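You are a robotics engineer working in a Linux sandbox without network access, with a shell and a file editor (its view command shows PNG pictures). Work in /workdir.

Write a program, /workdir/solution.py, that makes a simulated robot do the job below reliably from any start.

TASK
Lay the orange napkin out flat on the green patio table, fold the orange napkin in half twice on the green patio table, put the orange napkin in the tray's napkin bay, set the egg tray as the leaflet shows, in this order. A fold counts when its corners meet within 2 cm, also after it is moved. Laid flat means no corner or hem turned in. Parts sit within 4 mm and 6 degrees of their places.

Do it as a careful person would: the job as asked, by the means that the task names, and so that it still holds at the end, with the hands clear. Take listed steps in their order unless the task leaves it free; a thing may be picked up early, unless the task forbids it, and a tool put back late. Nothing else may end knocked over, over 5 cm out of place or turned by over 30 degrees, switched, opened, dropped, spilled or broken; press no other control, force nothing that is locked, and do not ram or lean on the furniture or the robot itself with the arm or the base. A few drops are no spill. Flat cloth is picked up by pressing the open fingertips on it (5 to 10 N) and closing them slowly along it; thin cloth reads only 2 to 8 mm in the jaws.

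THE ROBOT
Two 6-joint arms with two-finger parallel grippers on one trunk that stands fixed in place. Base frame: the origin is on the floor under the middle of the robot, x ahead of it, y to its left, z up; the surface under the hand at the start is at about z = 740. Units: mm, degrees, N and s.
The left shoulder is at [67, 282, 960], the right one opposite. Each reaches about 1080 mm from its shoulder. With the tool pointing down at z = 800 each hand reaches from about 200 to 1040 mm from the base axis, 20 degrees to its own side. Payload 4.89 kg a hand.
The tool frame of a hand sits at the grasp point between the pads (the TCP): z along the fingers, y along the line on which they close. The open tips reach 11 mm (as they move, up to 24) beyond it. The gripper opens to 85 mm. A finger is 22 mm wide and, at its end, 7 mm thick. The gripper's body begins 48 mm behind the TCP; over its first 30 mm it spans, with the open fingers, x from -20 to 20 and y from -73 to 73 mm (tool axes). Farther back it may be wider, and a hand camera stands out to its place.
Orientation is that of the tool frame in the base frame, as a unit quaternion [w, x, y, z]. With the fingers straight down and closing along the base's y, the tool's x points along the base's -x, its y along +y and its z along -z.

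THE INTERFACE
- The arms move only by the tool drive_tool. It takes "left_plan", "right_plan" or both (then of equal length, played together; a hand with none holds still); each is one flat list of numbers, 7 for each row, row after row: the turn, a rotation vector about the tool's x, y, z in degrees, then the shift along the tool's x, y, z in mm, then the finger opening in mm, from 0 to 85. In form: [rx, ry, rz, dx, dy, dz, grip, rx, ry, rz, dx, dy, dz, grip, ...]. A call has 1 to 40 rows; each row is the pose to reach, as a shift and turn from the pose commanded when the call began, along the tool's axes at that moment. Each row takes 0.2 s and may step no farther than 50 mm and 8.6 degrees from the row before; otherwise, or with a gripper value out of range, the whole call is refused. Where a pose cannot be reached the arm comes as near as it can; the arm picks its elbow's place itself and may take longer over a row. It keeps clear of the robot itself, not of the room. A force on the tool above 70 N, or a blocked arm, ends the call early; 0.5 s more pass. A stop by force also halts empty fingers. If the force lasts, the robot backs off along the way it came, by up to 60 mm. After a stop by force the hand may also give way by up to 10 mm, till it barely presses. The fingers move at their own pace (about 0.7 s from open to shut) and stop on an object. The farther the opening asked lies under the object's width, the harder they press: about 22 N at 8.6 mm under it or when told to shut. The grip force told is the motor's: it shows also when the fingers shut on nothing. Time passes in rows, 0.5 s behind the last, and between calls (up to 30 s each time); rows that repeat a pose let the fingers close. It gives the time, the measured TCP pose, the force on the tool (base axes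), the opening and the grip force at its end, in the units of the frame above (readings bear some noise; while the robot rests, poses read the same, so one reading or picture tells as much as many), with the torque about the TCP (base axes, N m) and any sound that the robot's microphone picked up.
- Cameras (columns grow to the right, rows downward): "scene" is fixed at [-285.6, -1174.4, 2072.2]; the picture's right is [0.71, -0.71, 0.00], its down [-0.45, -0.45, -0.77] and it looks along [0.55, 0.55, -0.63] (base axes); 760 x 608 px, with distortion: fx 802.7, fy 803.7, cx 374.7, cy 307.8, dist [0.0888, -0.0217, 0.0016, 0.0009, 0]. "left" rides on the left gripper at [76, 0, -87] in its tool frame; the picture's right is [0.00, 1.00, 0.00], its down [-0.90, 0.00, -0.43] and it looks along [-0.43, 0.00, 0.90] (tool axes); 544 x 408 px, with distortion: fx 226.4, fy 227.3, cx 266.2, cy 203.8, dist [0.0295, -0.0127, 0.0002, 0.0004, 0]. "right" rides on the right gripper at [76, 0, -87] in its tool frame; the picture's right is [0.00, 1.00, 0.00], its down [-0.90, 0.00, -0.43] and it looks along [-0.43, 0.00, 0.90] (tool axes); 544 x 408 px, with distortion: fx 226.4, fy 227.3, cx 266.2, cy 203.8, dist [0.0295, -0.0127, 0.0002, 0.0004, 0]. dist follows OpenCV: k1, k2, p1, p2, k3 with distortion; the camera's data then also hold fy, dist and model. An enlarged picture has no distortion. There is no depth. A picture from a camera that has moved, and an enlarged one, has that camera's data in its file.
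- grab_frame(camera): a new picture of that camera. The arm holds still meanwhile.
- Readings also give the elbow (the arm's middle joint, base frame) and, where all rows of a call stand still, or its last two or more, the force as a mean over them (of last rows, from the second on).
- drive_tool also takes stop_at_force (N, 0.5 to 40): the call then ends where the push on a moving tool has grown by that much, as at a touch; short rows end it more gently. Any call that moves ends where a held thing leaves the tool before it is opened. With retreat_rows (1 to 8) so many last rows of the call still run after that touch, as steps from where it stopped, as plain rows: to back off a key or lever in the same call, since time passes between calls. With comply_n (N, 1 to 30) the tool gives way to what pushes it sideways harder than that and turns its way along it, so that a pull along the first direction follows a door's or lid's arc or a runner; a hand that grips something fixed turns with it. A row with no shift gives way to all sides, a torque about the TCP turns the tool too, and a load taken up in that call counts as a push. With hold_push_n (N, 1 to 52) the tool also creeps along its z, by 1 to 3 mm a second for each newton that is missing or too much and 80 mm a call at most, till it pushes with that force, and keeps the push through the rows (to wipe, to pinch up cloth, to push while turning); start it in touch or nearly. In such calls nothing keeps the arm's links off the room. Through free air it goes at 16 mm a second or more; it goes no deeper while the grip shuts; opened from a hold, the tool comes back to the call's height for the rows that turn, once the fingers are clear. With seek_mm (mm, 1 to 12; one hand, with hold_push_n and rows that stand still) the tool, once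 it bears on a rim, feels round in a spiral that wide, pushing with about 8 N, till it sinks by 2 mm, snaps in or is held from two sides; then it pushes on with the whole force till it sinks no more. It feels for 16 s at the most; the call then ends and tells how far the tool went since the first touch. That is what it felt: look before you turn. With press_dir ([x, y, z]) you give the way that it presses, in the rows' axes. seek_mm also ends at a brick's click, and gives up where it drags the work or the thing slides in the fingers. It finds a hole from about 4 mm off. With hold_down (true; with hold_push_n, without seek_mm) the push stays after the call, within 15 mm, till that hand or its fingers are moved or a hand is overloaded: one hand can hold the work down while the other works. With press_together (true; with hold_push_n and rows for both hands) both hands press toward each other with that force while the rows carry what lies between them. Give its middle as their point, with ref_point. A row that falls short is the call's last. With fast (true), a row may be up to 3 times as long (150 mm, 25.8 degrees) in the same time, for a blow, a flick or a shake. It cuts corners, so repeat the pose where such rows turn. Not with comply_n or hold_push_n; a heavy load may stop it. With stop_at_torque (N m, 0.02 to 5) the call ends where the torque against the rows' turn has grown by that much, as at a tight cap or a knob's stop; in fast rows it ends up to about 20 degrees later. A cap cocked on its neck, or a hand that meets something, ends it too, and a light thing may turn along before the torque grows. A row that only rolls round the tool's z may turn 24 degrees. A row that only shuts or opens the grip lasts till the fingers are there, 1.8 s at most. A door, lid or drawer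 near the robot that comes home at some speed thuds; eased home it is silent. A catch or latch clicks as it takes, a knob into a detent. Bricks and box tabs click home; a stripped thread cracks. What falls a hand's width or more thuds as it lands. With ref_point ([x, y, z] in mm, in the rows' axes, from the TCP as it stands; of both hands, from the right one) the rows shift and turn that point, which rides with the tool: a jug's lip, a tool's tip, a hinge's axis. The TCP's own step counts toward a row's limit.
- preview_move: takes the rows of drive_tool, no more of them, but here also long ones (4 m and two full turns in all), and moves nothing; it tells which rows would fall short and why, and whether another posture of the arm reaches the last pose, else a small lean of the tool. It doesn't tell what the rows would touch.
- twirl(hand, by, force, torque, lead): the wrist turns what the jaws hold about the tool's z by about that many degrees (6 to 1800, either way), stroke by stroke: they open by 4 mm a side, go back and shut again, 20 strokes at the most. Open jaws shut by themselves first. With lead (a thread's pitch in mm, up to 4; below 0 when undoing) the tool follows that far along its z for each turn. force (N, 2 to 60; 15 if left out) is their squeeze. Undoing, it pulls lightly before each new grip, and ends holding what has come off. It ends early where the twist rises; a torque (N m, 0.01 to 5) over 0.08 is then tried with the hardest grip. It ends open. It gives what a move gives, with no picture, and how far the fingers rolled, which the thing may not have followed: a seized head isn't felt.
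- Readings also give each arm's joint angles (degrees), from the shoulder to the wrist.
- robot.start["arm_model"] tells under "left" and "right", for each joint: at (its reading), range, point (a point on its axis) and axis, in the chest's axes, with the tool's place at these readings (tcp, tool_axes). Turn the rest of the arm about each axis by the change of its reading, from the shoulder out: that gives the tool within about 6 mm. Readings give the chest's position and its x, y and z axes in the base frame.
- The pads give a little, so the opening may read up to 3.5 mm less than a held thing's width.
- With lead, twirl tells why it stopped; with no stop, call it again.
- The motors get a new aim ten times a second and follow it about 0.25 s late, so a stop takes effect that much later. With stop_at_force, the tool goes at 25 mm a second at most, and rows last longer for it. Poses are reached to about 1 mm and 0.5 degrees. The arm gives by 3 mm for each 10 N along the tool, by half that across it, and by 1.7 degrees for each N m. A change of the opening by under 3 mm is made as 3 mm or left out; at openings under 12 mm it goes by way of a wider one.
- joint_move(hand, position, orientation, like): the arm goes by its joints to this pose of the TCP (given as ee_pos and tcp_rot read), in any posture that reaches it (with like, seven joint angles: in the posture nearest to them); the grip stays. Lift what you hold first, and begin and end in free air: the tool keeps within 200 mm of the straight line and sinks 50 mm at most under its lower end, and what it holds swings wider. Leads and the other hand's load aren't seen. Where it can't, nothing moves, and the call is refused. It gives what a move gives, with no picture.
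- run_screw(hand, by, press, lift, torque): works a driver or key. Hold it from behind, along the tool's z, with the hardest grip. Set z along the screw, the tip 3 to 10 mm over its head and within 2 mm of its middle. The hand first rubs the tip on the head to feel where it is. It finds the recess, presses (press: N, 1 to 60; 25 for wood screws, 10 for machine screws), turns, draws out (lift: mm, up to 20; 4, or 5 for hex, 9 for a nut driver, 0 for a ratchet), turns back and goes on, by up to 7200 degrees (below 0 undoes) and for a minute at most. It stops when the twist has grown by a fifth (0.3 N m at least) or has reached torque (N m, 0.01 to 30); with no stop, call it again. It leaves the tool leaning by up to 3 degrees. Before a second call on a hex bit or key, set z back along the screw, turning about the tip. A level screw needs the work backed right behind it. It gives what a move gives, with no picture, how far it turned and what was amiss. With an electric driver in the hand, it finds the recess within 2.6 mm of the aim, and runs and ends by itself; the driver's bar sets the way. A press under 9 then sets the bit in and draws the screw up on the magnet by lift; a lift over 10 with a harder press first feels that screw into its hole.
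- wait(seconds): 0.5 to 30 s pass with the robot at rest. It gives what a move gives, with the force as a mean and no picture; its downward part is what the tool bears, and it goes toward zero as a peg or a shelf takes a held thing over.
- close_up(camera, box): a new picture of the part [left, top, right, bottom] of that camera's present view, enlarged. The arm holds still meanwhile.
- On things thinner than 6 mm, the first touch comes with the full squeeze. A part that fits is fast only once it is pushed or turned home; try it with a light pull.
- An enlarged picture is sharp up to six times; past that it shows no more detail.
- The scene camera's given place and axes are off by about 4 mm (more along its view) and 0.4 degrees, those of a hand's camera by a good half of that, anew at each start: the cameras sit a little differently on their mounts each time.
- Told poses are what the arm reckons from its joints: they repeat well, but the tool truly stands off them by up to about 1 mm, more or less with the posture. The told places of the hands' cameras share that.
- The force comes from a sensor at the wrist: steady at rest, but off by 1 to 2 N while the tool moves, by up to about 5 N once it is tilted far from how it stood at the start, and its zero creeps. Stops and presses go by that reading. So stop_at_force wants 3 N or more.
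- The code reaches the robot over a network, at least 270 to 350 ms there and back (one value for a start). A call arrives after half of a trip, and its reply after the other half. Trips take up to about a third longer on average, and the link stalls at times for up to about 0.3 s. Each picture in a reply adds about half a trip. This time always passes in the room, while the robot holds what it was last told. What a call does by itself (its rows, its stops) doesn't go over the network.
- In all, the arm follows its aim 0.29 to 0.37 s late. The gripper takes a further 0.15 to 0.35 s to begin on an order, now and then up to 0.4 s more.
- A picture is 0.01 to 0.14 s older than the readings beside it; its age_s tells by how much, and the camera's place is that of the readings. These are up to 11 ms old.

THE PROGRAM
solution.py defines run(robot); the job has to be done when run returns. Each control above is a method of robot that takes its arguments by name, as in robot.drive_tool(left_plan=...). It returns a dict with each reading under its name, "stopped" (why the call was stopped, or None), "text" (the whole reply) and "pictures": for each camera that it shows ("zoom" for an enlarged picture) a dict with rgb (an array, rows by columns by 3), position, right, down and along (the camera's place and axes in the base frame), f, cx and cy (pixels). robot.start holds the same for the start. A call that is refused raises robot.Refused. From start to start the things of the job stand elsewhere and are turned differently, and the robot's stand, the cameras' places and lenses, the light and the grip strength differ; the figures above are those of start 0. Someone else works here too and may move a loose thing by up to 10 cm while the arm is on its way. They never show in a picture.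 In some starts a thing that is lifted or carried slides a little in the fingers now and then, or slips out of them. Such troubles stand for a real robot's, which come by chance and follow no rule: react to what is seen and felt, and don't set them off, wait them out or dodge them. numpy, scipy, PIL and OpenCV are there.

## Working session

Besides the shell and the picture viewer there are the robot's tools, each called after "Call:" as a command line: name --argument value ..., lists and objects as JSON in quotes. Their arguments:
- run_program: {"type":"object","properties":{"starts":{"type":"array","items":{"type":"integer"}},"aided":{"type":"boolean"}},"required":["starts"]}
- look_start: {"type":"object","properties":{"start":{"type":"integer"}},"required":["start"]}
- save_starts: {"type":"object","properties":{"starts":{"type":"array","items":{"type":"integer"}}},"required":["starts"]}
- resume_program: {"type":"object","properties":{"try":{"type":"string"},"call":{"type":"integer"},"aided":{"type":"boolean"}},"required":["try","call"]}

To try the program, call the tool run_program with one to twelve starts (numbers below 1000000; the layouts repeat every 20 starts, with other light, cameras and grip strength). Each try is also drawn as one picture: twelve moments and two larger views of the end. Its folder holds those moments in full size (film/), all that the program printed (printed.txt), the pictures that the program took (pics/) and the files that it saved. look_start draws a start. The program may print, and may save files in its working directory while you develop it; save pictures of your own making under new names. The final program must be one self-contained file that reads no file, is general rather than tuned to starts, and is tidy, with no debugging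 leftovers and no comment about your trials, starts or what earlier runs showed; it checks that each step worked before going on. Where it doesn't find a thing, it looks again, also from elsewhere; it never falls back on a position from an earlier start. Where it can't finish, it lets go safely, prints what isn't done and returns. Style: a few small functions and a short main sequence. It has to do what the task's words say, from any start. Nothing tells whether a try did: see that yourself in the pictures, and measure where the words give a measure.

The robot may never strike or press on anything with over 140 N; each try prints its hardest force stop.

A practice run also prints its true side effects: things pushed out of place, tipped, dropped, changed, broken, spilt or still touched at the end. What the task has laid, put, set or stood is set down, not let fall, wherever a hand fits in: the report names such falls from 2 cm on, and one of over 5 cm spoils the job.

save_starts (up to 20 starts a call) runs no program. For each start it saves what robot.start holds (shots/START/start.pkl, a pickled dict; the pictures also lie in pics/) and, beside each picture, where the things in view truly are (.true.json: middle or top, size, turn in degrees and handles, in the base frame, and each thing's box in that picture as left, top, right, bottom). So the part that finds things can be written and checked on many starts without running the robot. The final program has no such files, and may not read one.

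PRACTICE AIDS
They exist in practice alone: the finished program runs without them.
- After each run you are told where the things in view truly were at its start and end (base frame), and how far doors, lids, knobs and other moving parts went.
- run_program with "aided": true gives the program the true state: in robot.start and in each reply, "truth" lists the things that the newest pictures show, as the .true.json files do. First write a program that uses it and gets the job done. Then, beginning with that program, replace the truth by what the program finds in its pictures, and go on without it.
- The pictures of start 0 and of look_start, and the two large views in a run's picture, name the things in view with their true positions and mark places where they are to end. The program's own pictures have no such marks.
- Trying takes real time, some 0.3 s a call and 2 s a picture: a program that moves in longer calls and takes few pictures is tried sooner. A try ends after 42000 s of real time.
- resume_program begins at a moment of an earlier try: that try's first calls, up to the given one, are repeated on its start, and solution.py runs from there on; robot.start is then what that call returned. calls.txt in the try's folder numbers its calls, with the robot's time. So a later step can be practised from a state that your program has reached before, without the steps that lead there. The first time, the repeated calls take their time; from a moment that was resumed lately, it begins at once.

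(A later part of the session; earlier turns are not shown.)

Call:
run_program --starts '[40,43,44,46,51,54,55,59,47,50,52,42]' --aided true

```text
start 40: the program ran to its end; ended at 1547 s after 600 calls; force stops 0; side effects: none; picture: runs/034_start40/film.png
truly, at the start (base frame, mm): orange napkin middle [758.0, 88.0, 759.0], its own corners [[736.0, 119.0, 741.0], [662.0, 52.0, 741.0], [827.0, 41.0, 743.0], [822.0, 161.0, 741.0]], 24% lying open; green patio table top [830.0, 20.0, 740.0], turned -90.0 degrees; tray's napkin bay top [749.0, 358.0, 746.0], turned -90.0 degrees; egg cup middle [898.0, -261.0, 762.0], turned 42.0 degrees; boiled egg middle [829.0, -152.0, 768.0], turned 159.0 degrees; egg cup middle [566.0, -128.0, 762.0], turned 35.0 degrees; boiled egg middle [707.0, -256.0, 768.0], turned -109.0 degrees; salt pot middle [631.0, -278.0, 767.0], turned 36.0 degrees; pepper pot middle [705.0, -164.0, 767.0], turned -84.0 degrees; honey pot middle [526.0, -371.0, 762.0], turned -28.0 degrees; honey pot lid middle [703.0, -458.0, 756.0], turned -135.0 degrees; egg tray middle [688.0, 358.0, 753.0], turned -90.0 degrees
truly, at the end (base frame, mm): orange napkin middle [706.0, 24.0, 748.0], its own corners [[792.0, 219.0, 753.0], [691.0, -30.0, 762.0], [743.0, -151.0, 744.0], [561.0, 25.0, 744.0]], 42% lying open; green patio table top [830.0, 20.0, 740.0], turned -90.0 degrees; tray's napkin bay top [749.0, 358.0, 746.0], turned -90.0 degrees; egg cup middle [898.0, -261.0, 762.0], turned 42.0 degrees; boiled egg middle [900.0, -357.0, 768.0], turned 68.0 degrees; egg cup middle [536.0, -286.0, 762.0], turned 65.0 degrees; boiled egg middle [618.0, -368.0, 760.0], turned 176.0 degrees; salt pot middle [631.0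, -278.0, 767.0], turned 36.0 degrees; pepper pot middle [705.0, -343.0, 767.0], turned -99.0 degrees; honey pot middle [526.0, -371.0, 762.0], turned -28.0 degrees; honey pot lid middle [703.0, -458.0, 756.0], turned -135.0 degrees; egg tray middle [688.0, 358.0, 753.0], turned -90.0 degrees; divider board middle [635.0, -713.0, 776.0], turned -90.0 degrees; cane plate middle [548.0, -760.0, 757.0], turned -90.0 degrees
dev time limit

start 43: the program ran to its end; ended at 1461 s after 544 calls; force stops 1, the hardest at 80 N; side effects: none; picture: runs/034_start43/film.png
truly, at the start (base frame, mm): orange napkin middle [667.0, 27.0, 759.0], its own corners [[622.0, 51.0, 741.0], [599.0, -39.0, 741.0], [761.0, 25.0, 741.0], [708.0, 131.0, 741.0]], 25% lying open; green patio table top [780.0, 20.0, 740.0], turned -90.0 degrees; tray's napkin bay top [699.0, 358.0, 746.0], turned -90.0 degrees; egg cup middle [776.0, -159.0, 762.0], turned -156.0 degrees; boiled egg middle [587.0, -211.0, 768.0], turned -97.0 degrees; egg cup middle [736.0, -422.0, 762.0], turned -5.0 degrees; boiled egg middle [479.0, -39.0, 768.0], turned 51.0 degrees; salt pot middle [631.0, -318.0, 767.0], turned -140.0 degrees; pepper pot middle [666.0, -482.0, 767.0], turned 159.0 degrees; honey pot middle [549.0, -402.0, 762.0], turned -49.0 degrees; honey pot lid middle [701.0, -177.0, 756.0], turned 167.0 degrees; egg tray middle [638.0, 358.0, 753.0], turned -90.0 degrees; leaflet middle [964.0, -219.0, 873.0], turned -92.0 degrees
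truly, at the end (base frame, mm): orange napkin middle [604.0, 25.0, 742.0], its own corners [[771.0, 171.0, 743.0], [462.0, 185.0, 746.0], [441.0, -127.0, 741.0], [754.0, -131.0, 746.0]], 97% lying open; green patio table top [780.0, 20.0, 740.0], turned -90.0 degrees; tray's napkin bay top [699.0, 358.0, 746.0], turned -90.0 degrees; egg cup middle [807.0, -470.0, 762.0], turned 144.0 degrees; boiled egg middle [543.0, -288.0, 768.0], turned -97.0 degrees; egg cup middle [736.0, -422.0, 762.0], turned -5.0 degrees; boiled egg middle [472.0, -331.0, 768.0], turned 51.0 degrees; salt pot middle [631.0, -318.0, 767.0], turned -140.0 degrees; pepper pot middle [666.0, -482.0, 767.0], turned 159.0 degrees; honey pot middle [549.0, -402.0, 762.0], turned -49.0 degrees; honey pot lid middle [655.0, -401.0, 756.0], turned 167.0 degrees; egg tray middle [638.0, 358.0, 753.0], turned -90.0 degrees; divider board middle [585.0, -713.0, 776.0], turned -90.0 degrees; cane plate middle [498.0, -760.0, 757.0], turned -90.0 degrees; grooved shelf board middle [635.0, -760.0, 776.0], turned -90.0 degrees
dev time limit

start 44: the program ran to its end; ended at 1311 s after 495 calls; force stops 0; side effects: none; picture: runs/034_start44/film.png
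truly, at the start (base frame, mm): orange napkin middle [736.0, 103.0, 760.0], its own corners [[697.0, 131.0, 741.0], [689.0, 22.0, 741.0], [846.0, 84.0, 741.0], [802.0, 200.0, 763.0]], 23% lying open; green patio table top [830.0, 70.0, 740.0], turned -90.0 degrees; tray's napkin bay top [749.0, 408.0, 746.0], turned -90.0 degrees; egg cup middle [791.0, -369.0, 762.0], turned 26.0 degrees; boiled egg middle [528.0, 5.0, 768.0], turned 37.0 degrees; egg cup middle [581.0, -87.0, 762.0], turned 81.0 degrees; boiled egg middle [616.0, -278.0, 768.0], turned -91.0 degrees; salt pot middle [692.0, -426.0, 767.0], turned 124.0 degrees; pepper pot middle [661.0, -80.0, 767.0], turned -15.0 degrees; honey pot middle [803.0, -82.0, 762.0], turned 123.0 degrees; honey pot lid middle [531.0, -250.0, 756.0], turned 178.0 degrees; egg tray middle [688.0, 408.0, 753.0], turned -90.0 degrees; leaflet middle [1068.0, -251.0, 873.0], turned -92.0 degrees; divider board middle [635.0, -663.0, 776.0], turned -90.0 degrees; roof board middle [785.0, -710.0, 790.0], turned -90.0 degrees
truly, at the end (base frame, mm): orange napkin middle [748.0, 408.0, 749.0], its own corners [[673.0, 328.0, 748.0], [674.0, 338.0, 750.0], [676.0, 341.0, 756.0], [668.0, 330.0, 747.0]], 25% lying open; green patio table top [830.0, 70.0, 740.0], turned -90.0 degrees; tray's napkin bay top [749.0, 408.0, 746.0], turned -90.0 degrees; egg cup middle [616.0, 339.0, 768.0], turned 71.0 degrees; boiled egg middle [616.0, 340.0, 808.0], turned 127.0 degrees; egg cup middle [615.0, 477.0, 768.0], turned 66.0 degrees; boiled egg middle [615.0, 477.0, 808.0], turned -91.0 degrees; salt pot middle [554.0, 448.0, 773.0], turned 154.0 degrees; pepper pot middle [553.0, 368.0, 773.0], turned -45.0 degrees; honey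 pot middle [610.0, 407.0, 768.0], turned -86.0 degrees; honey pot lid middle [610.0, 408.0, 799.0], turned -97.0 degrees; divider board middle [635.0, -663.0, 776.0], turned -90.0 degrees; egg tray middle [688.0, 408.0, 753.0], turned -90.0 degrees; cane plate middle [548.0, -710.0, 757.0], turned -90.0 degrees; grooved shelf board middle [685.0, -710.0, 776.0], turned -90.0 degrees; divider board middle [635.0, -757.0, 776.0], turned -90.0 degrees
napkin done 304
done

start 46: the program ran to its end; ended at 960 s after 374 calls; force stops 0; side effects: none; picture: runs/034_start46/film.png
truly, at the start (base frame, mm): orange napkin middle [834.0, -14.0, 760.0], its own corners [[801.0, 9.0, 741.0], [784.0, -101.0, 741.0], [921.0, -27.0, 741.0], [938.0, 55.0, 741.0]], 25% lying open; green patio table top [880.0, -80.0, 740.0], turned -90.0 degrees; tray's napkin bay top [799.0, 258.0, 746.0], turned -90.0 degrees; egg cup middle [704.0, -330.0, 762.0], turned -99.0 degrees; boiled egg middle [809.0, -227.0, 768.0], turned -131.0 degrees; egg cup middle [605.0, -270.0, 762.0], turned 107.0 degrees; boiled egg middle [853.0, -513.0, 768.0], turned -166.0 degrees; salt pot middle [578.0, -551.0, 767.0], turned 155.0 degrees; pepper pot middle [923.0, -189.0, 767.0], turned 147.0 degrees; honey pot middle [767.0, -527.0, 762.0], turned 144.0 degrees; honey pot lid middle [701.0, -237.0, 756.0], turned 3.0 degrees; egg tray middle [738.0, 258.0, 753.0], turned -90.0 degrees
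truly, at the end (base frame, mm): orange napkin middle [794.0, 262.0, 749.0], its own corners [[723.0, 192.0, 757.0], [725.0, 180.0, 758.0], [713.0, 190.0, 747.0], [715.0, 188.0, 747.0]], 26% lying open; green patio table top [880.0, -80.0, 740.0], turned -90.0 degrees; tray's napkin bay top [799.0, 258.0, 746.0], turned -90.0 degrees; egg cup middle [667.0, 328.0, 768.0], turned -100.0 degrees; boiled egg middle [666.0, 189.0, 808.0], turned -115.0 degrees; egg cup middle [666.0, 188.0, 768.0], turned 106.0 degrees; boiled egg middle [667.0, 328.0, 808.0], turned -120.0 degrees; salt pot middle [605.0, 298.0, 773.0], turned 159.0 degrees; pepper pot middle [604.0, 218.0, 773.0], turned 173.0 degrees; honey pot middle [660.0, 256.0, 768.0], turned -126.0 degrees; honey pot lid middle [661.0, 256.0, 799.0], turned 107.0 degrees
napkin done 183
done

start 51: the program ran to its end; ended at 1158 s after 453 calls; force stops 0; side effects: none; picture: runs/034_start51/film.png
truly, at the start (base frame, mm): orange napkin middle [614.0, 145.0, 758.0], its own corners [[578.0, 171.0, 741.0], [535.0, 85.0, 741.0], [713.0, 121.0, 741.0], [654.0, 255.0, 743.0]], 22% lying open; green patio table top [680.0, 70.0, 740.0], turned -90.0 degrees; tray's napkin bay top [599.0, 408.0, 746.0], turned -90.0 degrees; egg cup middle [400.0, -439.0, 762.0], turned -160.0 degrees; boiled egg middle [626.0, -81.0, 768.0], turned -18.0 degrees; egg cup middle [552.0, -403.0, 762.0], turned 151.0 degrees; boiled egg middle [596.0, -262.0, 768.0], turned -19.0 degrees; salt pot middle [396.0, -318.0, 767.0], turned 178.0 degrees; pepper pot middle [645.0, -345.0, 767.0], turned -6.0 degrees; honey pot middle [434.0, -221.0, 762.0], turned 94.0 degrees; honey pot lid middle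 [723.0, -441.0, 756.0], turned -70.0 degrees; egg tray middle [538.0, 408.0, 753.0], turned -90.0 degrees; leaflet middle [874.0, -112.0, 873.0], turned -86.0 degrees
truly, at the end (base frame, mm): orange napkin middle [594.0, 400.0, 749.0], its own corners [[517.0, 327.0, 747.0], [524.0, 322.0, 747.0], [524.0, 324.0, 756.0], [528.0, 318.0, 754.0]], 26% lying open; green patio table top [680.0, 70.0, 740.0], turned -90.0 degrees; tray's napkin bay top [599.0, 408.0, 746.0], turned -90.0 degrees; egg cup middle [465.0, 338.0, 768.0], turned -163.0 degrees; boiled egg middle [466.0, 477.0, 808.0], turned 27.0 degrees; egg cup middle [466.0, 477.0, 768.0], turned 126.0 degrees; boiled egg middle [465.0, 338.0, 808.0], turned -18.0 degrees; salt pot middle [403.0, 447.0, 773.0], turned 178.0 degrees; pepper pot middle [404.0, 367.0, 773.0], turned -79.0 degrees; honey pot middle [460.0, 408.0, 768.0], turned -168.0 degrees; honey pot lid middle [460.0, 408.0, 799.0], turned 19.0 degrees; egg tray middle [538.0, 408.0, 753.0], turned -90.0 degrees; divider board middle [485.0, -663.0, 776.0], turned -90.0 degrees; grooved shelf board middle [535.0, -710.0, 776.0], turned -90.0 degrees; cane plate middle [398.0, -710.0, 757.0], turned -90.0 degrees; plain shelf board middle [585.0, -710.0, 776.0], turned -90.0 degrees
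napkin done 203
done

start 54: the program ran to its end; ended at 1478 s after 543 calls; force stops 0; side effects: none; picture: runs/034_start54/film.png
truly, at the start (base frame, mm): orange napkin middle [737.0, 74.0, 760.0], its own corners [[698.0, 83.0, 741.0], [657.0, 7.0, 747.0], [838.0, 46.0, 741.0], [805.0, 183.0, 741.0]], 28% lying open; green patio table top [830.0, 20.0, 740.0], turned -90.0 degrees; tray's napkin bay top [749.0, 358.0, 746.0], turned -90.0 degrees; egg cup middle [723.0, -135.0, 762.0], turned -6.0 degrees; boiled egg middle [852.0, -178.0, 768.0], turned 89.0 degrees; egg cup middle [554.0, -434.0, 762.0], turned -126.0 degrees; boiled egg middle [741.0, -309.0, 768.0], turned 41.0 degrees; salt pot middle [588.0, -156.0, 767.0], turned 65.0 degrees; pepper pot middle [720.0, -238.0, 767.0], turned -15.0 degrees; honey pot middle [548.0, -303.0, 762.0], turned 158.0 degrees; honey pot lid middle [625.0, -225.0, 756.0], turned 52.0 degrees; egg tray middle [688.0, 358.0, 753.0], turned -90.0 degrees
truly, at the end (base frame, mm): orange napkin middle [625.0, 227.0, 758.0], its own corners [[601.0, 146.0, 746.0], [630.0, 56.0, 741.0], [599.0, 203.0, 741.0], [583.0, 376.0, 769.0]], 40% lying open; green patio table top [830.0, 20.0, 740.0], turned -90.0 degrees; tray's napkin bay top [749.0, 358.0, 746.0], turned -90.0 degrees; egg cup middle [693.0, -483.0, 762.0], turned 76.0 degrees; boiled egg middle [888.0, -399.0, 768.0], turned 44.0 degrees; egg cup middle [554.0, -434.0, 762.0], turned -126.0 degrees; boiled egg middle [741.0, -309.0, 768.0], turned 41.0 degrees; salt pot middle [761.0, -427.0, 767.0], turned 80.0 degrees; pepper pot middle [650.0, -314.0, 767.0], turned -15.0 degrees; honey pot middle [548.0, -303.0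, 762.0], turned 158.0 degrees; honey pot lid middle [678.0, -399.0, 756.0], turned 66.0 degrees; egg tray middle [688.0, 358.0, 753.0], turned -90.0 degrees; divider board middle [635.0, -713.0, 776.0], turned -90.0 degrees; cane plate middle [548.0, -760.0, 757.0], turned -90.0 degrees
dev time limit

start 55: the program ran to its end; ended at 1159 s after 457 calls; force stops 0; side effects: none; picture: runs/034_start55/film.png
truly, at the start (base frame, mm): orange napkin middle [666.0, -14.0, 760.0], its own corners [[644.0, 20.0, 741.0], [566.0, -40.0, 744.0], [734.0, -107.0, 741.0], [784.0, 14.0, 742.0]], 25% lying open; green patio table top [780.0, -30.0, 740.0], turned -90.0 degrees; tray's napkin bay top [699.0, 308.0, 746.0], turned -90.0 degrees; egg cup middle [696.0, -450.0, 762.0], turned 39.0 degrees; boiled egg middle [486.0, -310.0, 768.0], turned 83.0 degrees; egg cup middle [501.0, -234.0, 762.0], turned -178.0 degrees; boiled egg middle [818.0, -223.0, 768.0], turned -53.0 degrees; salt pot middle [560.0, -578.0, 767.0], turned 150.0 degrees; pepper pot middle [469.0, -105.0, 767.0], turned 42.0 degrees; honey pot middle [558.0, -463.0, 762.0], turned 177.0 degrees; honey pot lid middle [830.0, -358.0, 756.0], turned 78.0 degrees; egg tray middle [638.0, 308.0, 753.0], turned -90.0 degrees; leaflet middle [990.0, -307.0, 873.0], turned -95.0 degrees
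truly, at the end (base frame, mm): orange napkin middle [699.0, 305.0, 749.0], its own corners [[626.0, 223.0, 748.0], [623.0, 224.0, 747.0], [628.0, 239.0, 760.0], [632.0, 225.0, 754.0]], 26% lying open; green patio table top [780.0, -30.0, 740.0], turned -90.0 degrees; tray's napkin bay top [699.0, 308.0, 746.0], turned -90.0 degrees; egg cup middle [566.0, 239.0, 768.0], turned 24.0 degrees; egg cup middle [566.0, 378.0, 768.0], turned 135.0 degrees; boiled egg middle [566.0, 239.0, 808.0], turned -53.0 degrees; salt pot middle [504.0, 347.0, 773.0], turned -145.0 degrees; pepper pot middle [504.0, 268.0, 773.0], turned 13.0 degrees; honey pot middle [561.0, 307.0, 768.0], turned -92.0 degrees; honey pot lid middle [562.0, 307.0, 799.0], turned 167.0 degrees; egg tray middle [638.0, 308.0, 753.0], turned -90.0 degrees; divider board middle [585.0, -763.0, 776.0], turned -90.0 degrees
napkin done 242
done

start 59: the program ran to its end; ended at 1406 s after 539 calls; force stops 0; side effects: none; picture: runs/034_start59/film.png
truly, at the start (base frame, mm): orange napkin middle [598.0, 4.0, 758.0], its own corners [[576.0, 34.0, 741.0], [526.0, -36.0, 741.0], [689.0, -49.0, 741.0], [653.0, 80.0, 749.0]], 20% lying open; green patio table top [730.0, -30.0, 740.0], turned -90.0 degrees; tray's napkin bay top [649.0, 308.0, 746.0], turned -90.0 degrees; egg cup middle [470.0, -184.0, 762.0], turned -168.0 degrees; boiled egg middle [697.0, -178.0, 768.0], turned 21.0 degrees; egg cup middle [601.0, -314.0, 762.0], turned 21.0 degrees; boiled egg middle [754.0, -525.0, 768.0], turned 169.0 degrees; salt pot middle [524.0, -315.0, 767.0], turned 41.0 degrees; pepper pot middle [605.0, -225.0, 767.0], turned 113.0 degrees; honey pot middle [784.0,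 -333.0, 762.0], turned -180.0 degrees; honey pot lid middle [450.0, -368.0, 756.0], turned 95.0 degrees; egg tray middle [588.0, 308.0, 753.0], turned -90.0 degrees; leaflet middle [941.0, -218.0, 873.0], turned -96.0 degrees
truly, at the end (base frame, mm): orange napkin middle [647.0, 302.0, 749.0], its own corners [[572.0, 243.0, 758.0], [579.0, 217.0, 753.0], [572.0, 224.0, 749.0], [576.0, 226.0, 757.0]], 26% lying open; green patio table top [730.0, -30.0, 740.0], turned -90.0 degrees; tray's napkin bay top [649.0, 308.0, 746.0], turned -90.0 degrees; egg cup middle [516.0, 239.0, 768.0], turned 165.0 degrees; boiled egg middle [516.0, 377.0, 808.0], turned 81.0 degrees; egg cup middle [516.0, 376.0, 768.0], turned 8.0 degrees; boiled egg middle [516.0, 239.0, 808.0], turned 169.0 degrees; salt pot middle [454.0, 348.0, 773.0], turned 56.0 degrees; pepper pot middle [454.0, 267.0, 773.0], turned 21.0 degrees; honey pot middle [510.0, 308.0, 768.0], turned -74.0 degrees; honey pot lid middle [509.0, 308.0, 799.0], turned -175.0 degrees; egg tray middle [588.0, 308.0, 753.0], turned -90.0 degrees; divider board middle [535.0, -763.0, 776.0], turned -90.0 degrees
napkin done 337
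done

start 47: the program ran to its end; ended at 1547 s after 594 calls; force stops 0; side effects: none; picture: runs/034_start47/film.png
truly, at the start (base frame, mm): orange napkin middle [709.0, 138.0, 760.0], its own corners [[697.0, 175.0, 741.0], [626.0, 145.0, 741.0], [784.0, 44.0, 741.0], [802.0, 190.0, 750.0]], 23% lying open; green patio table top [780.0, 120.0, 740.0], turned -90.0 degrees; tray's napkin bay top [699.0, 458.0, 746.0], turned -90.0 degrees; egg cup middle [588.0, -198.0, 762.0], turned -80.0 degrees; boiled egg middle [645.0, -96.0, 760.0], turned -86.0 degrees; egg cup middle [624.0, -50.0, 762.0], turned -111.0 degrees; boiled egg middle [532.0, -69.0, 768.0], turned -165.0 degrees; salt pot middle [575.0, -269.0, 767.0], turned 108.0 degrees; pepper pot middle [503.0, -285.0, 767.0], turned -119.0 degrees; honey pot middle [632.0, -333.0, 762.0], turned -160.0 degrees; honey pot lid middle [767.0, -310.0, 756.0], turned 52.0 degrees; egg tray middle [638.0, 458.0, 753.0], turned -90.0 degrees; leaflet middle [957.0, -229.0, 873.0], turned -98.0 degrees
truly, at the end (base frame, mm): orange napkin middle [713.0, 444.0, 751.0], its own corners [[658.0, 355.0, 747.0], [668.0, 358.0, 748.0], [652.0, 381.0, 748.0], [651.0, 360.0, 749.0]], 25% lying open; green patio table top [780.0, 120.0, 740.0], turned -90.0 degrees; tray's napkin bay top [699.0, 458.0, 746.0], turned -90.0 degrees; egg cup middle [566.0, 527.0, 768.0], turned -20.0 degrees; boiled egg middle [566.0, 388.0, 808.0], turned 75.0 degrees; egg cup middle [566.0, 388.0, 768.0], turned -51.0 degrees; boiled egg middle [566.0, 526.0, 808.0], turned -164.0 degrees; salt pot middle [503.0, 497.0, 773.0], turned 107.0 degrees; pepper pot middle [504.0, 417.0, 773.0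], turned -119.0 degrees; honey pot middle [561.0, 457.0, 768.0], turned -69.0 degrees; honey pot lid middle [562.0, 457.0, 799.0], turned -158.0 degrees; divider board middle [585.0, -613.0, 776.0], turned -90.0 degrees; egg tray middle [638.0, 458.0, 753.0], turned -90.0 degrees; cane plate middle [498.0, -660.0, 757.0], turned -90.0 degrees; grooved shelf board middle [635.0, -660.0, 776.0], turned -90.0 degrees; divider board middle [585.0, -707.0, 776.0], turned -90.0 degrees
napkin done 406
done

start 50: the program ran to its end; ended at 1445 s after 474 calls; force stops 0; side effects: none; picture: runs/034_start50/film.png
truly, at the start (base frame, mm): orange napkin middle [737.0, 188.0, 760.0], its own corners [[707.0, 221.0, 741.0], [647.0, 138.0, 746.0], [801.0, 136.0, 741.0], [855.0, 250.0, 741.0]], 27% lying open; green patio table top [830.0, 120.0, 740.0], turned -90.0 degrees; tray's napkin bay top [749.0, 458.0, 746.0], turned -90.0 degrees; egg cup middle [663.0, -272.0, 762.0], turned 178.0 degrees; boiled egg middle [717.0, -127.0, 768.0], turned -30.0 degrees; egg cup middle [828.0, -41.0, 762.0], turned -64.0 degrees; boiled egg middle [569.0, -36.0, 768.0], turned -64.0 degrees; salt pot middle [700.0, -61.0, 767.0], turned 33.0 degrees; pepper pot middle [586.0, -136.0, 767.0], turned 97.0 degrees; honey pot middle [918.0, -87.0, 762.0], turned -10.0 degrees; honey pot lid middle [602.0, -399.0, 756.0], turned -1.0 degrees; egg tray middle [688.0, 458.0, 753.0], turned -90.0 degrees
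truly, at the end (base frame, mm): orange napkin middle [571.0, 42.0, 744.0], its own corners [[495.0, -26.0, 742.0], [501.0, -33.0, 745.0], [488.0, -24.0, 752.0], [495.0, -27.0, 758.0]], 26% lying open; green patio table top [830.0, 120.0, 740.0], turned -90.0 degrees; tray's napkin bay top [749.0, 458.0, 746.0], turned -90.0 degrees; egg cup middle [663.0, -272.0, 762.0], turned 178.0 degrees; boiled egg middle [708.0, -190.0, 768.0], turned -1.0 degrees; egg cup middle [888.0, -288.0, 762.0], turned -109.0 degrees; boiled egg middle [749.0, -317.0, 768.0], turned -49.0 degrees; salt pot middle [554.0, -274.0, 767.0], turned 48.0 degrees; pepper pot middle [581.0, -190.0, 767.0], turned 97.0 degrees; honey pot middle [902.0, -190.0, 762.0], turned -9.0 degrees; honey pot lid middle [602.0, -399.0, 756.0], turned -1.0 degrees; divider board middle [635.0, -613.0, 776.0], turned -90.0 degrees; cane plate middle [548.0, -660.0, 757.0], turned -90.0 degrees; egg tray middle [688.0, 458.0, 753.0], turned -90.0 degrees; divider board middle [635.0, -707.0, 776.0], turned -90.0 degrees; grooved shelf board middle [685.0, -660.0, 776.0], turned -90.0 degrees
dev time limit

start 52: the program ran to its end; ended at 1003 s after 383 calls; force stops 0; side effects: none; picture: runs/034_start52/film.png
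truly, at the start (base frame, mm): orange napkin middle [708.0, 123.0, 759.0], its own corners [[668.0, 151.0, 741.0], [614.0, 88.0, 747.0], [788.0, 81.0, 743.0], [813.0, 217.0, 741.0]], 28% lying open; green patio table top [830.0, 70.0, 740.0], turned -90.0 degrees; tray's napkin bay top [749.0, 408.0, 746.0], turned -90.0 degrees; egg cup middle [883.0, -248.0, 762.0], turned -86.0 degrees; boiled egg middle [693.0, -463.0, 768.0], turned -44.0 degrees; egg cup middle [876.0, -95.0, 762.0], turned 163.0 degrees; boiled egg middle [759.0, -76.0, 768.0], turned -84.0 degrees; salt pot middle [610.0, -71.0, 767.0], turned 27.0 degrees; pepper pot middle [656.0, -297.0, 767.0], turned -106.0 degrees; honey pot middle [582.0, -277.0, 762.0], turned -54.0 degrees; honey pot lid middle [834.0, -365.0, 756.0], turned -165.0 degrees; egg tray middle [688.0, 408.0, 753.0], turned -90.0 degrees
truly, at the end (base frame, mm): orange napkin middle [756.0, 408.0, 750.0], its own corners [[691.0, 324.0, 754.0], [687.0, 326.0, 748.0], [691.0, 319.0, 747.0], [682.0, 343.0, 747.0]], 26% lying open; green patio table top [830.0, 70.0, 740.0], turned -90.0 degrees; tray's napkin bay top [749.0, 408.0, 746.0], turned -90.0 degrees; egg cup middle [616.0, 478.0, 768.0], turned -86.0 degrees; boiled egg middle [615.0, 339.0, 808.0], turned -15.0 degrees; egg cup middle [615.0, 339.0, 768.0], turned 164.0 degrees; boiled egg middle [616.0, 478.0, 808.0], turned -69.0 degrees; salt pot middle [555.0, 448.0, 773.0], turned 26.0 degrees; pepper pot middle [554.0, 368.0, 773.0], turned -105.0 degrees; honey pot middle [610.0, 409.0, 768.0], turned 37.0 degrees; honey pot lid middle [610.0, 409.0, 799.0], turned -45.0 degrees; divider board middle [635.0, -663.0, 776.0], turned -90.0 degrees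; egg tray middle [688.0, 408.0, 753.0], turned -90.0 degrees; cane plate middle [548.0, -710.0, 757.0], turned -90.0 degrees; grooved shelf board middle [685.0, -710.0, 776.0], turned -90.0 degrees; divider board middle [635.0, -757.0, 776.0], turned -90.0 degrees
napkin done 192
done

start 42: the program ran to its end; ended at 1602 s after 620 calls; force stops 0; side effects: none; picture: runs/034_start42/film.png
truly, at the start (base frame, mm): orange napkin middle [588.0, 135.0, 758.0], its own corners [[568.0, 170.0, 741.0], [500.0, 118.0, 741.0], [657.0, 55.0, 741.0], [707.0, 146.0, 752.0]], 24% lying open; green patio table top [680.0, 120.0, 740.0], turned -90.0 degrees; tray's napkin bay top [599.0, 458.0, 746.0], turned -90.0 degrees; egg cup middle [692.0, -62.0, 762.0], turned 0.0 degrees; boiled egg middle [460.0, -30.0, 768.0], turned -3.0 degrees; egg cup middle [523.0, -249.0, 762.0], turned -174.0 degrees; boiled egg middle [536.0, -40.0, 768.0], turned -69.0 degrees; salt pot middle [367.0, -216.0, 767.0], turned -104.0 degrees; pepper pot middle [507.0, -184.0, 767.0], turned -33.0 degrees; honey pot middle [609.0, -350.0, 762.0], turned -89.0 degrees; honey pot lid middle [378.0, 26.0, 756.0], turned -165.0 degrees; leaflet middle [886.0, -191.0, 873.0], turned -94.0 degrees; egg tray middle [538.0, 458.0, 753.0], turned -90.0 degrees
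truly, at the end (base frame, mm): orange napkin middle [608.0, 452.0, 749.0], its own corners [[533.0, 368.0, 751.0], [534.0, 368.0, 750.0], [547.0, 376.0, 753.0], [545.0, 372.0, 752.0]], 27% lying open; green patio table top [680.0, 120.0, 740.0], turned -90.0 degrees; tray's napkin bay top [599.0, 458.0, 746.0], turned -90.0 degrees; egg cup middle [465.0, 388.0, 768.0], turned -45.0 degrees; boiled egg middle [465.0, 388.0, 808.0], turned -48.0 degrees; egg cup middle [465.0, 527.0, 768.0], turned 111.0 degrees; boiled egg middle [465.0, 527.0, 808.0], turned -82.0 degrees; salt pot middle [404.0, 498.0, 773.0], turned -104.0 degrees; pepper pot middle [403.0, 418.0, 773.0], turned -34.0 degrees; honey pot middle [459.0, 458.0, 768.0], turned 1.0 degrees; honey pot lid middle [458.0, 458.0, 799.0], turned -79.0 degrees; divider board middle [485.0, -613.0, 776.0], turned -90.0 degrees; egg tray middle [538.0, 458.0, 753.0], turned -90.0 degrees; grooved shelf board middle [535.0, -660.0, 776.0], turned -90.0 degrees; cane plate middle [398.0, -660.0, 757.0], turned -90.0 degrees; divider board middle [485.0, -707.0, 776.0], turned -90.0 degrees
napkin done 427
done
```

```bash
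cd /workdir; ./dec3.py 034_start{40,43,54,50,59,47,52} 2>&1 | cut -c1-175
```

```text
== 034_start40
  132 lay_tai+STOP68(left)+lay_acr 0.98 z10,0,0,0 | [319,316] g11 b[4,1,1,11] N0 d5 (0,2 -2,-2 -1,3 3,-4) sc32
  160 lay_acr 0.99 z0,6,5,4 | [318,319] g9 b[2,3,2,2] N0 d3 (0,5 3,-2 -4,3 -3,-2) sc32
  191 swing+slip_of 0.51 R(4,8,13) L(3,4,-1) | [160,324] g6 b[2,3,4,3] N1 d3 (-6,9 -1,-3) sc32
  229 second_+swing+slip_of 0.26 L2(1,7,10) L3(16,-5,13) L4(8,17,5) max 23/25 | [163,168] g9 b[9,2,3,3] N2 d8 (0,-18) sc28
  303 lay_tai+lay_acr 0.96 z0,1,11,0 | [317,317] g19 b[4,8,4,8] N0 d11 (-2,-3 1,6 2,-2 -5,0) sc28
  327 stroke 0.95 z0,0,2,0 | [311,315] g13 b[5,6,4,7] N0 d4 (-9,-3 -1,4 2,-1 -2,2) sc32
  358 swing+slip_of 0.5 R(5,2,10) L(-9,-4,11) | [160,320] g7 b[3,4,3,2] N1 d3 (2,-1 -1,4) sc32
  374 second_ 0.5 R(5,2,10) L(-15,-5,8) | [162,322] g7 b[3,4,2,3] N1 d4 (3,-1 1,3) sc32
  390 second_ 0.5 R(4,2,10) L(-18,9,4) | [162,321] g7 b[3,4,3,4] N1 d5 (3,-2 1,2) sc32
  406 second_ 0.5 R(4,2,10) L(-16,8,4) | [162,322] g9 b[3,5,2,4] N1 d4 (3,-2 0,2) sc32
  422 second_ 0.5 R(4,2,10) L(-16,9,4) | [161,322] g10 b[3,5,3,4] N1 d4 (3,-1 0,3) sc32
  438 second_ 0.49 R(4,2,10) L(-17,9,5) | [162,322] g9 b[4,3,3,5] N1 d4 (3,-1 1,1) sc33
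  482 lay_tai+lay_acr 0.98 z0,3,8,6 | [318,316] g11 b[5,4,3,7] N0 d5 (4,-2 4,2 -5,-3 -4,-1) sc32
  513 swing+slip_of 0.5 R(0,2,2) L(3,-1,6) | [161,318] g7 b[1,5,3,3] N1 d3 (-3,-2 1,1) sc33
  550 second_+swing+slip_of 0.26 L2(0,2,1) L3(23,-15,4) L4(19,-12,11) max 29/29 | [169,164] g17 b[17,3,9,9] N2 d7 (17,1) sc32
== 034_start43
  99 lay_tai+lay_acr 0.98 z0,0,9,1 | [322,318] g36 b[3,1,2,34] N0 d5 (3,-3 4,4 -3,0 -5,-5) sc31
  121 lay_acr 0.99 z11,10,0,0 | [318,322] g6 b[2,1,1,2] N0 d5 (-4,0 -1,2 2,-5 0,3) sc33
  152 swing+slip_of 0.51 R(7,-1,13) L(1,-5,1) | [160,321] g4 b[3,4,2,2] N1 d3 (5,-1 1,6) sc32
  189 second_+swing+slip_of 0.28 L2(3,0,5) L3(4,-29,5) L4(-3,-11,6) max 29/30 | [163,178] g15 b[8,3,11,2] N2 d4 (-3,16) sc32
  238 lay_tai+lay_acr 0.99 z0,0,9,11 | [319,320] g30 b[5,6,2,29] N0 d4 (1,-2 2,2 -3,-1 -2,4) sc32
  266 lay_acr 0.99 z11,12,0,0 | [319,321] g5 b[4,1,3,2] N0 d5 (-4,-1 -1,2 2,-4 0,4) sc33
  297 swing+slip_of 0.51 R(8,1,12) L(2,-4,2) | [161,322] g4 b[3,3,3,3] N1 d3 (6,-2 2,5) sc32
  334 second_+swing+STOP318(80 N)+slip_of 0.23 L2(7,1,11) L3(23,2,7) L4(18,34,20) max 38/43 | [162,148] g5 b[3,2,3,2] N2 d3 (-5,-1) sc15
  391 lay_tai+lay_acr 0.97 z12,11,3,6 | [320,317] g11 b[4,3,3,3] N0 d5 (-1,2 2,-2 -4,3 -7,-6) sc33
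  422 swing+slip_of 0.49 R(-3,3,-1) L(-9,-1,5) | [161,320] g8 b[4,1,5,2] N1 d5 (-5,4 -3,-3) sc33
  438 second_ 0.5 R(-3,3,-1) L(-15,11,4) | [161,322] g7 b[4,2,4,2] N1 d6 (-5,4 -4,-6) sc33
  475 second_+swing+slip_of 0.26 L2(-3,3,-1) L3(10,7,4) L4(25,12,10) max 29/31 | [171,161] g13 b[7,5,13,4] N2 d4 (-13,-5) sc31
== 034_start54
  152 lay_tai+lay_acr 0.99 z5,0,0,3 | [319,320] g8 b[2,7,3,2] N0 d6 (-5,-1 -3,4 1,-3 4,2) sc32
  183 swing+slip_of 0.51 R(0,5,4) L(-4,-2,1) | [161,322] g8 b[2,6,2,3] N1 d4 (1,-2 1,4) sc32
  220 second_+swing+slip_of 0.26 L2(-1,4,0) L3(5,-1,7) L4(-1,10,17) max 13/20 | [163,161] g7 b[7,4,4,3] N2 d5 (-5,4) sc31
  232 carry_t+slip_of 0.25 L2(0,3,1) L3(6,-1,9) L4(4,13,18) max 14/23 | [159,159] g20 b[4,6,5,20] N2 d11 (-4,5) sc31
  271 lay_tai+lay_acr 0.98 z0,0,5,3 | [319,317] g13 b[8,4,2,7] N0 d6 (1,-4 3,3 -5,-2 -4,3) sc33
  302 swing+slip_of 0.5 R(2,-2,5) L(14,-3,14) | [161,319] g6 b[2,3,2,3] N1 d5 (-4,-2 2,2) sc33
  339 second_+swing+slip_of 0.25 L2(0,-1,1) L3(8,-8,1) L4(4,-7,12) max 11/14 | [162,161] g15 b[3,3,4,11] N2 d3 (4,5) sc32
  352 carry_t+slip_of 0.25 L2(2,1,3) L3(10,-8,2) L4(4,-6,13) max 13/15 | [166,160] g24 b[8,6,9,19] N2 d9 (6,1) sc33
  426 lay_tai+STOP359(left)+lay_acr 0.99 z3,4,10,0 | [316,319] g11 b[6,8,3,1] N0 d3 (-3,-3 -5,0 -1,-2 2,1) sc32
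  457 swing+slip_of 0.5 R(-3,2,1) L(-4,0,7) | [160,319] g5 b[3,2,2,2] N1 d4 (2,-2 3,4) sc32
  494 second_+swing+slip_of 0.26 L2(-2,0,3) L3(20,-8,-2) L4(11,7,7) max 23/24 | [162,165] g8 b[7,3,2,3] N2 d5 (0,17) sc25
== 034_start50
  377 lay_tai+lay_acr 0.98 z5,10,3,14 | [316,319] g10 b[8,1,1,3] N0 d3 (-3,3 -2,-2 0,3 -1,-5) sc33
  408 swing+slip_of 0.51 R(-6,8,1) L(5,-1,0) | [163,325] g12 b[7,5,6,4] N1 d5 (2,12 7,-5) sc31
  438 second_+swing 0.49 R(-6,7,1) L(3,-25,-1) | [162,319] g17 b[6,4,5,13] N1 d5 (1,11 0,-9) sc31
== 034_start59
  94 lay_tai+lay_acr 0.91 z0,10,1,2 | [313,308] g43 b[6,5,3,19] N0 d7 (1,1 4,-1 -4,2 -2,-10) sc33
  122 lay_acr 0.97 z4,0,3,10 | [316,316] g5 b[4,3,1,1] N0 d7 (-4,5 -2,-3 1,0 0,-2) sc34
  153 swing+slip_of 0.51 R(-19,6,0) L(-19,-6,6) | [164,317] g9 b[9,5,3,3] N1 d10 (0,2 -3,4) sc30
  191 second_+swing+slip_of 0.27 L2(-20,-1,0) L3(-27,-1,9) L4(-5,6,12) max 27/28 | [175,159] g11 b[2,6,3,4] N2 d3 (-17,1) sc20
  256 lay_tai+lay_acr 0.98 z0,10,5,4 | [316,313] g9 b[4,5,1,5] N0 d5 (4,-4 3,2 -6,-5 -6,1) sc32
  287 swing+slip_of 0.5 R(-9,8,-6) L(0,3,4) | [158,319] g10 b[10,4,3,5] N1 d4 (-6,4 -2,2) sc32
  325 second_+swing+slip_of 0.26 L2(-9,8,-4) L3(-12,10,2) L4(-14,24,5) max 28/28 | [165,164] g10 b[10,3,3,2] N2 d4 (-1,-11) sc32
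  337 carry_t+slip_of 0.26 L2(-7,7,-4) L3(-3,9,4) L4(-7,26,5) max 27/27 | [155,166] g10 b[7,5,3,8] N2 d6 (-1,-8) sc32
== 034_start47
  120 lay_tai+lay_acr 0.95 z9,0,1,10 | [319,313] g15 b[1,1,2,5] N0 d9 (-5,-2 -1,-5 -1,3 -9,-10) sc31
  152 lay_acr 0.96 z0,10,8,0 | [314,316] g6 b[2,4,1,1] N0 d6 (0,4 3,-3 -7,2 -4,-4) sc32
  183 swing+slip_of 0.52 R(4,4,2) L(8,0,1) | [159,322] g8 b[2,5,3,4] N1 d3 (-2,4 3,-3) sc31
  220 second_+swing+slip_of 0.27 L2(4,3,1) L3(1,2,5) L4(-10,9,11) max 15/18 | [169,169] g17 b[16,4,15,6] N2 d6 (-1,10) sc30
  310 lay_tai+lay_acr 0.97 z0,14,0,6 | [317,314] g12 b[5,3,9,5] N0 d4 (1,2 4,-2 -4,1 -7,-5) sc32
  341 swing+slip_of 0.51 R(8,1,1) L(8,0,11) | [160,321] g9 b[6,6,4,4] N1 d4 (4,4 -2,-2) sc33
  357 second_ 0.5 R(8,1,1) L(3,-3,10) | [160,323] g12 b[5,5,5,4] N1 d5 (4,5 -4,-2) sc33
  394 second_+swing+slip_of 0.26 L2(7,0,1) L3(-5,26,1) L4(-10,5,3) max 29/29 | [165,162] g12 b[8,4,7,6] N2 d8 (-1,1) sc32
  406 carry_t+slip_of 0.25 L2(10,3,1) L3(-6,26,1) L4(-7,5,2) max 28/28 | [157,158] g14 b[10,2,11,9] N2 d9 (-2,3) sc30
== 034_start52
  111 lay_tai+lay_acr 0.97 z1,15,1,14 | [319,313] g12 b[2,4,6,5] N0 d5 (-3,-4 -4,0 -2,-1 -2,-4) sc27
  142 swing+slip_of 0.51 R(-5,9,-1) L(3,8,4) | [159,323] g6 b[4,3,2,3] N1 d3 (0,5 -1,2) sc31
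  180 second_+swing+slip_of 0.26 L2(-5,9,1) L3(-4,5,7) L4(-7,25,1) max 26/26 | [163,166] g8 b[6,2,2,3] N2 d5 (-6,-9) sc27
  192 carry_t+slip_of 0.26 L2(-4,7,1) L3(0,5,7) L4(-9,24,0) max 26/26 | [160,167] g22 b[5,4,3,12] N2 d10 (-8,-9) sc29
```

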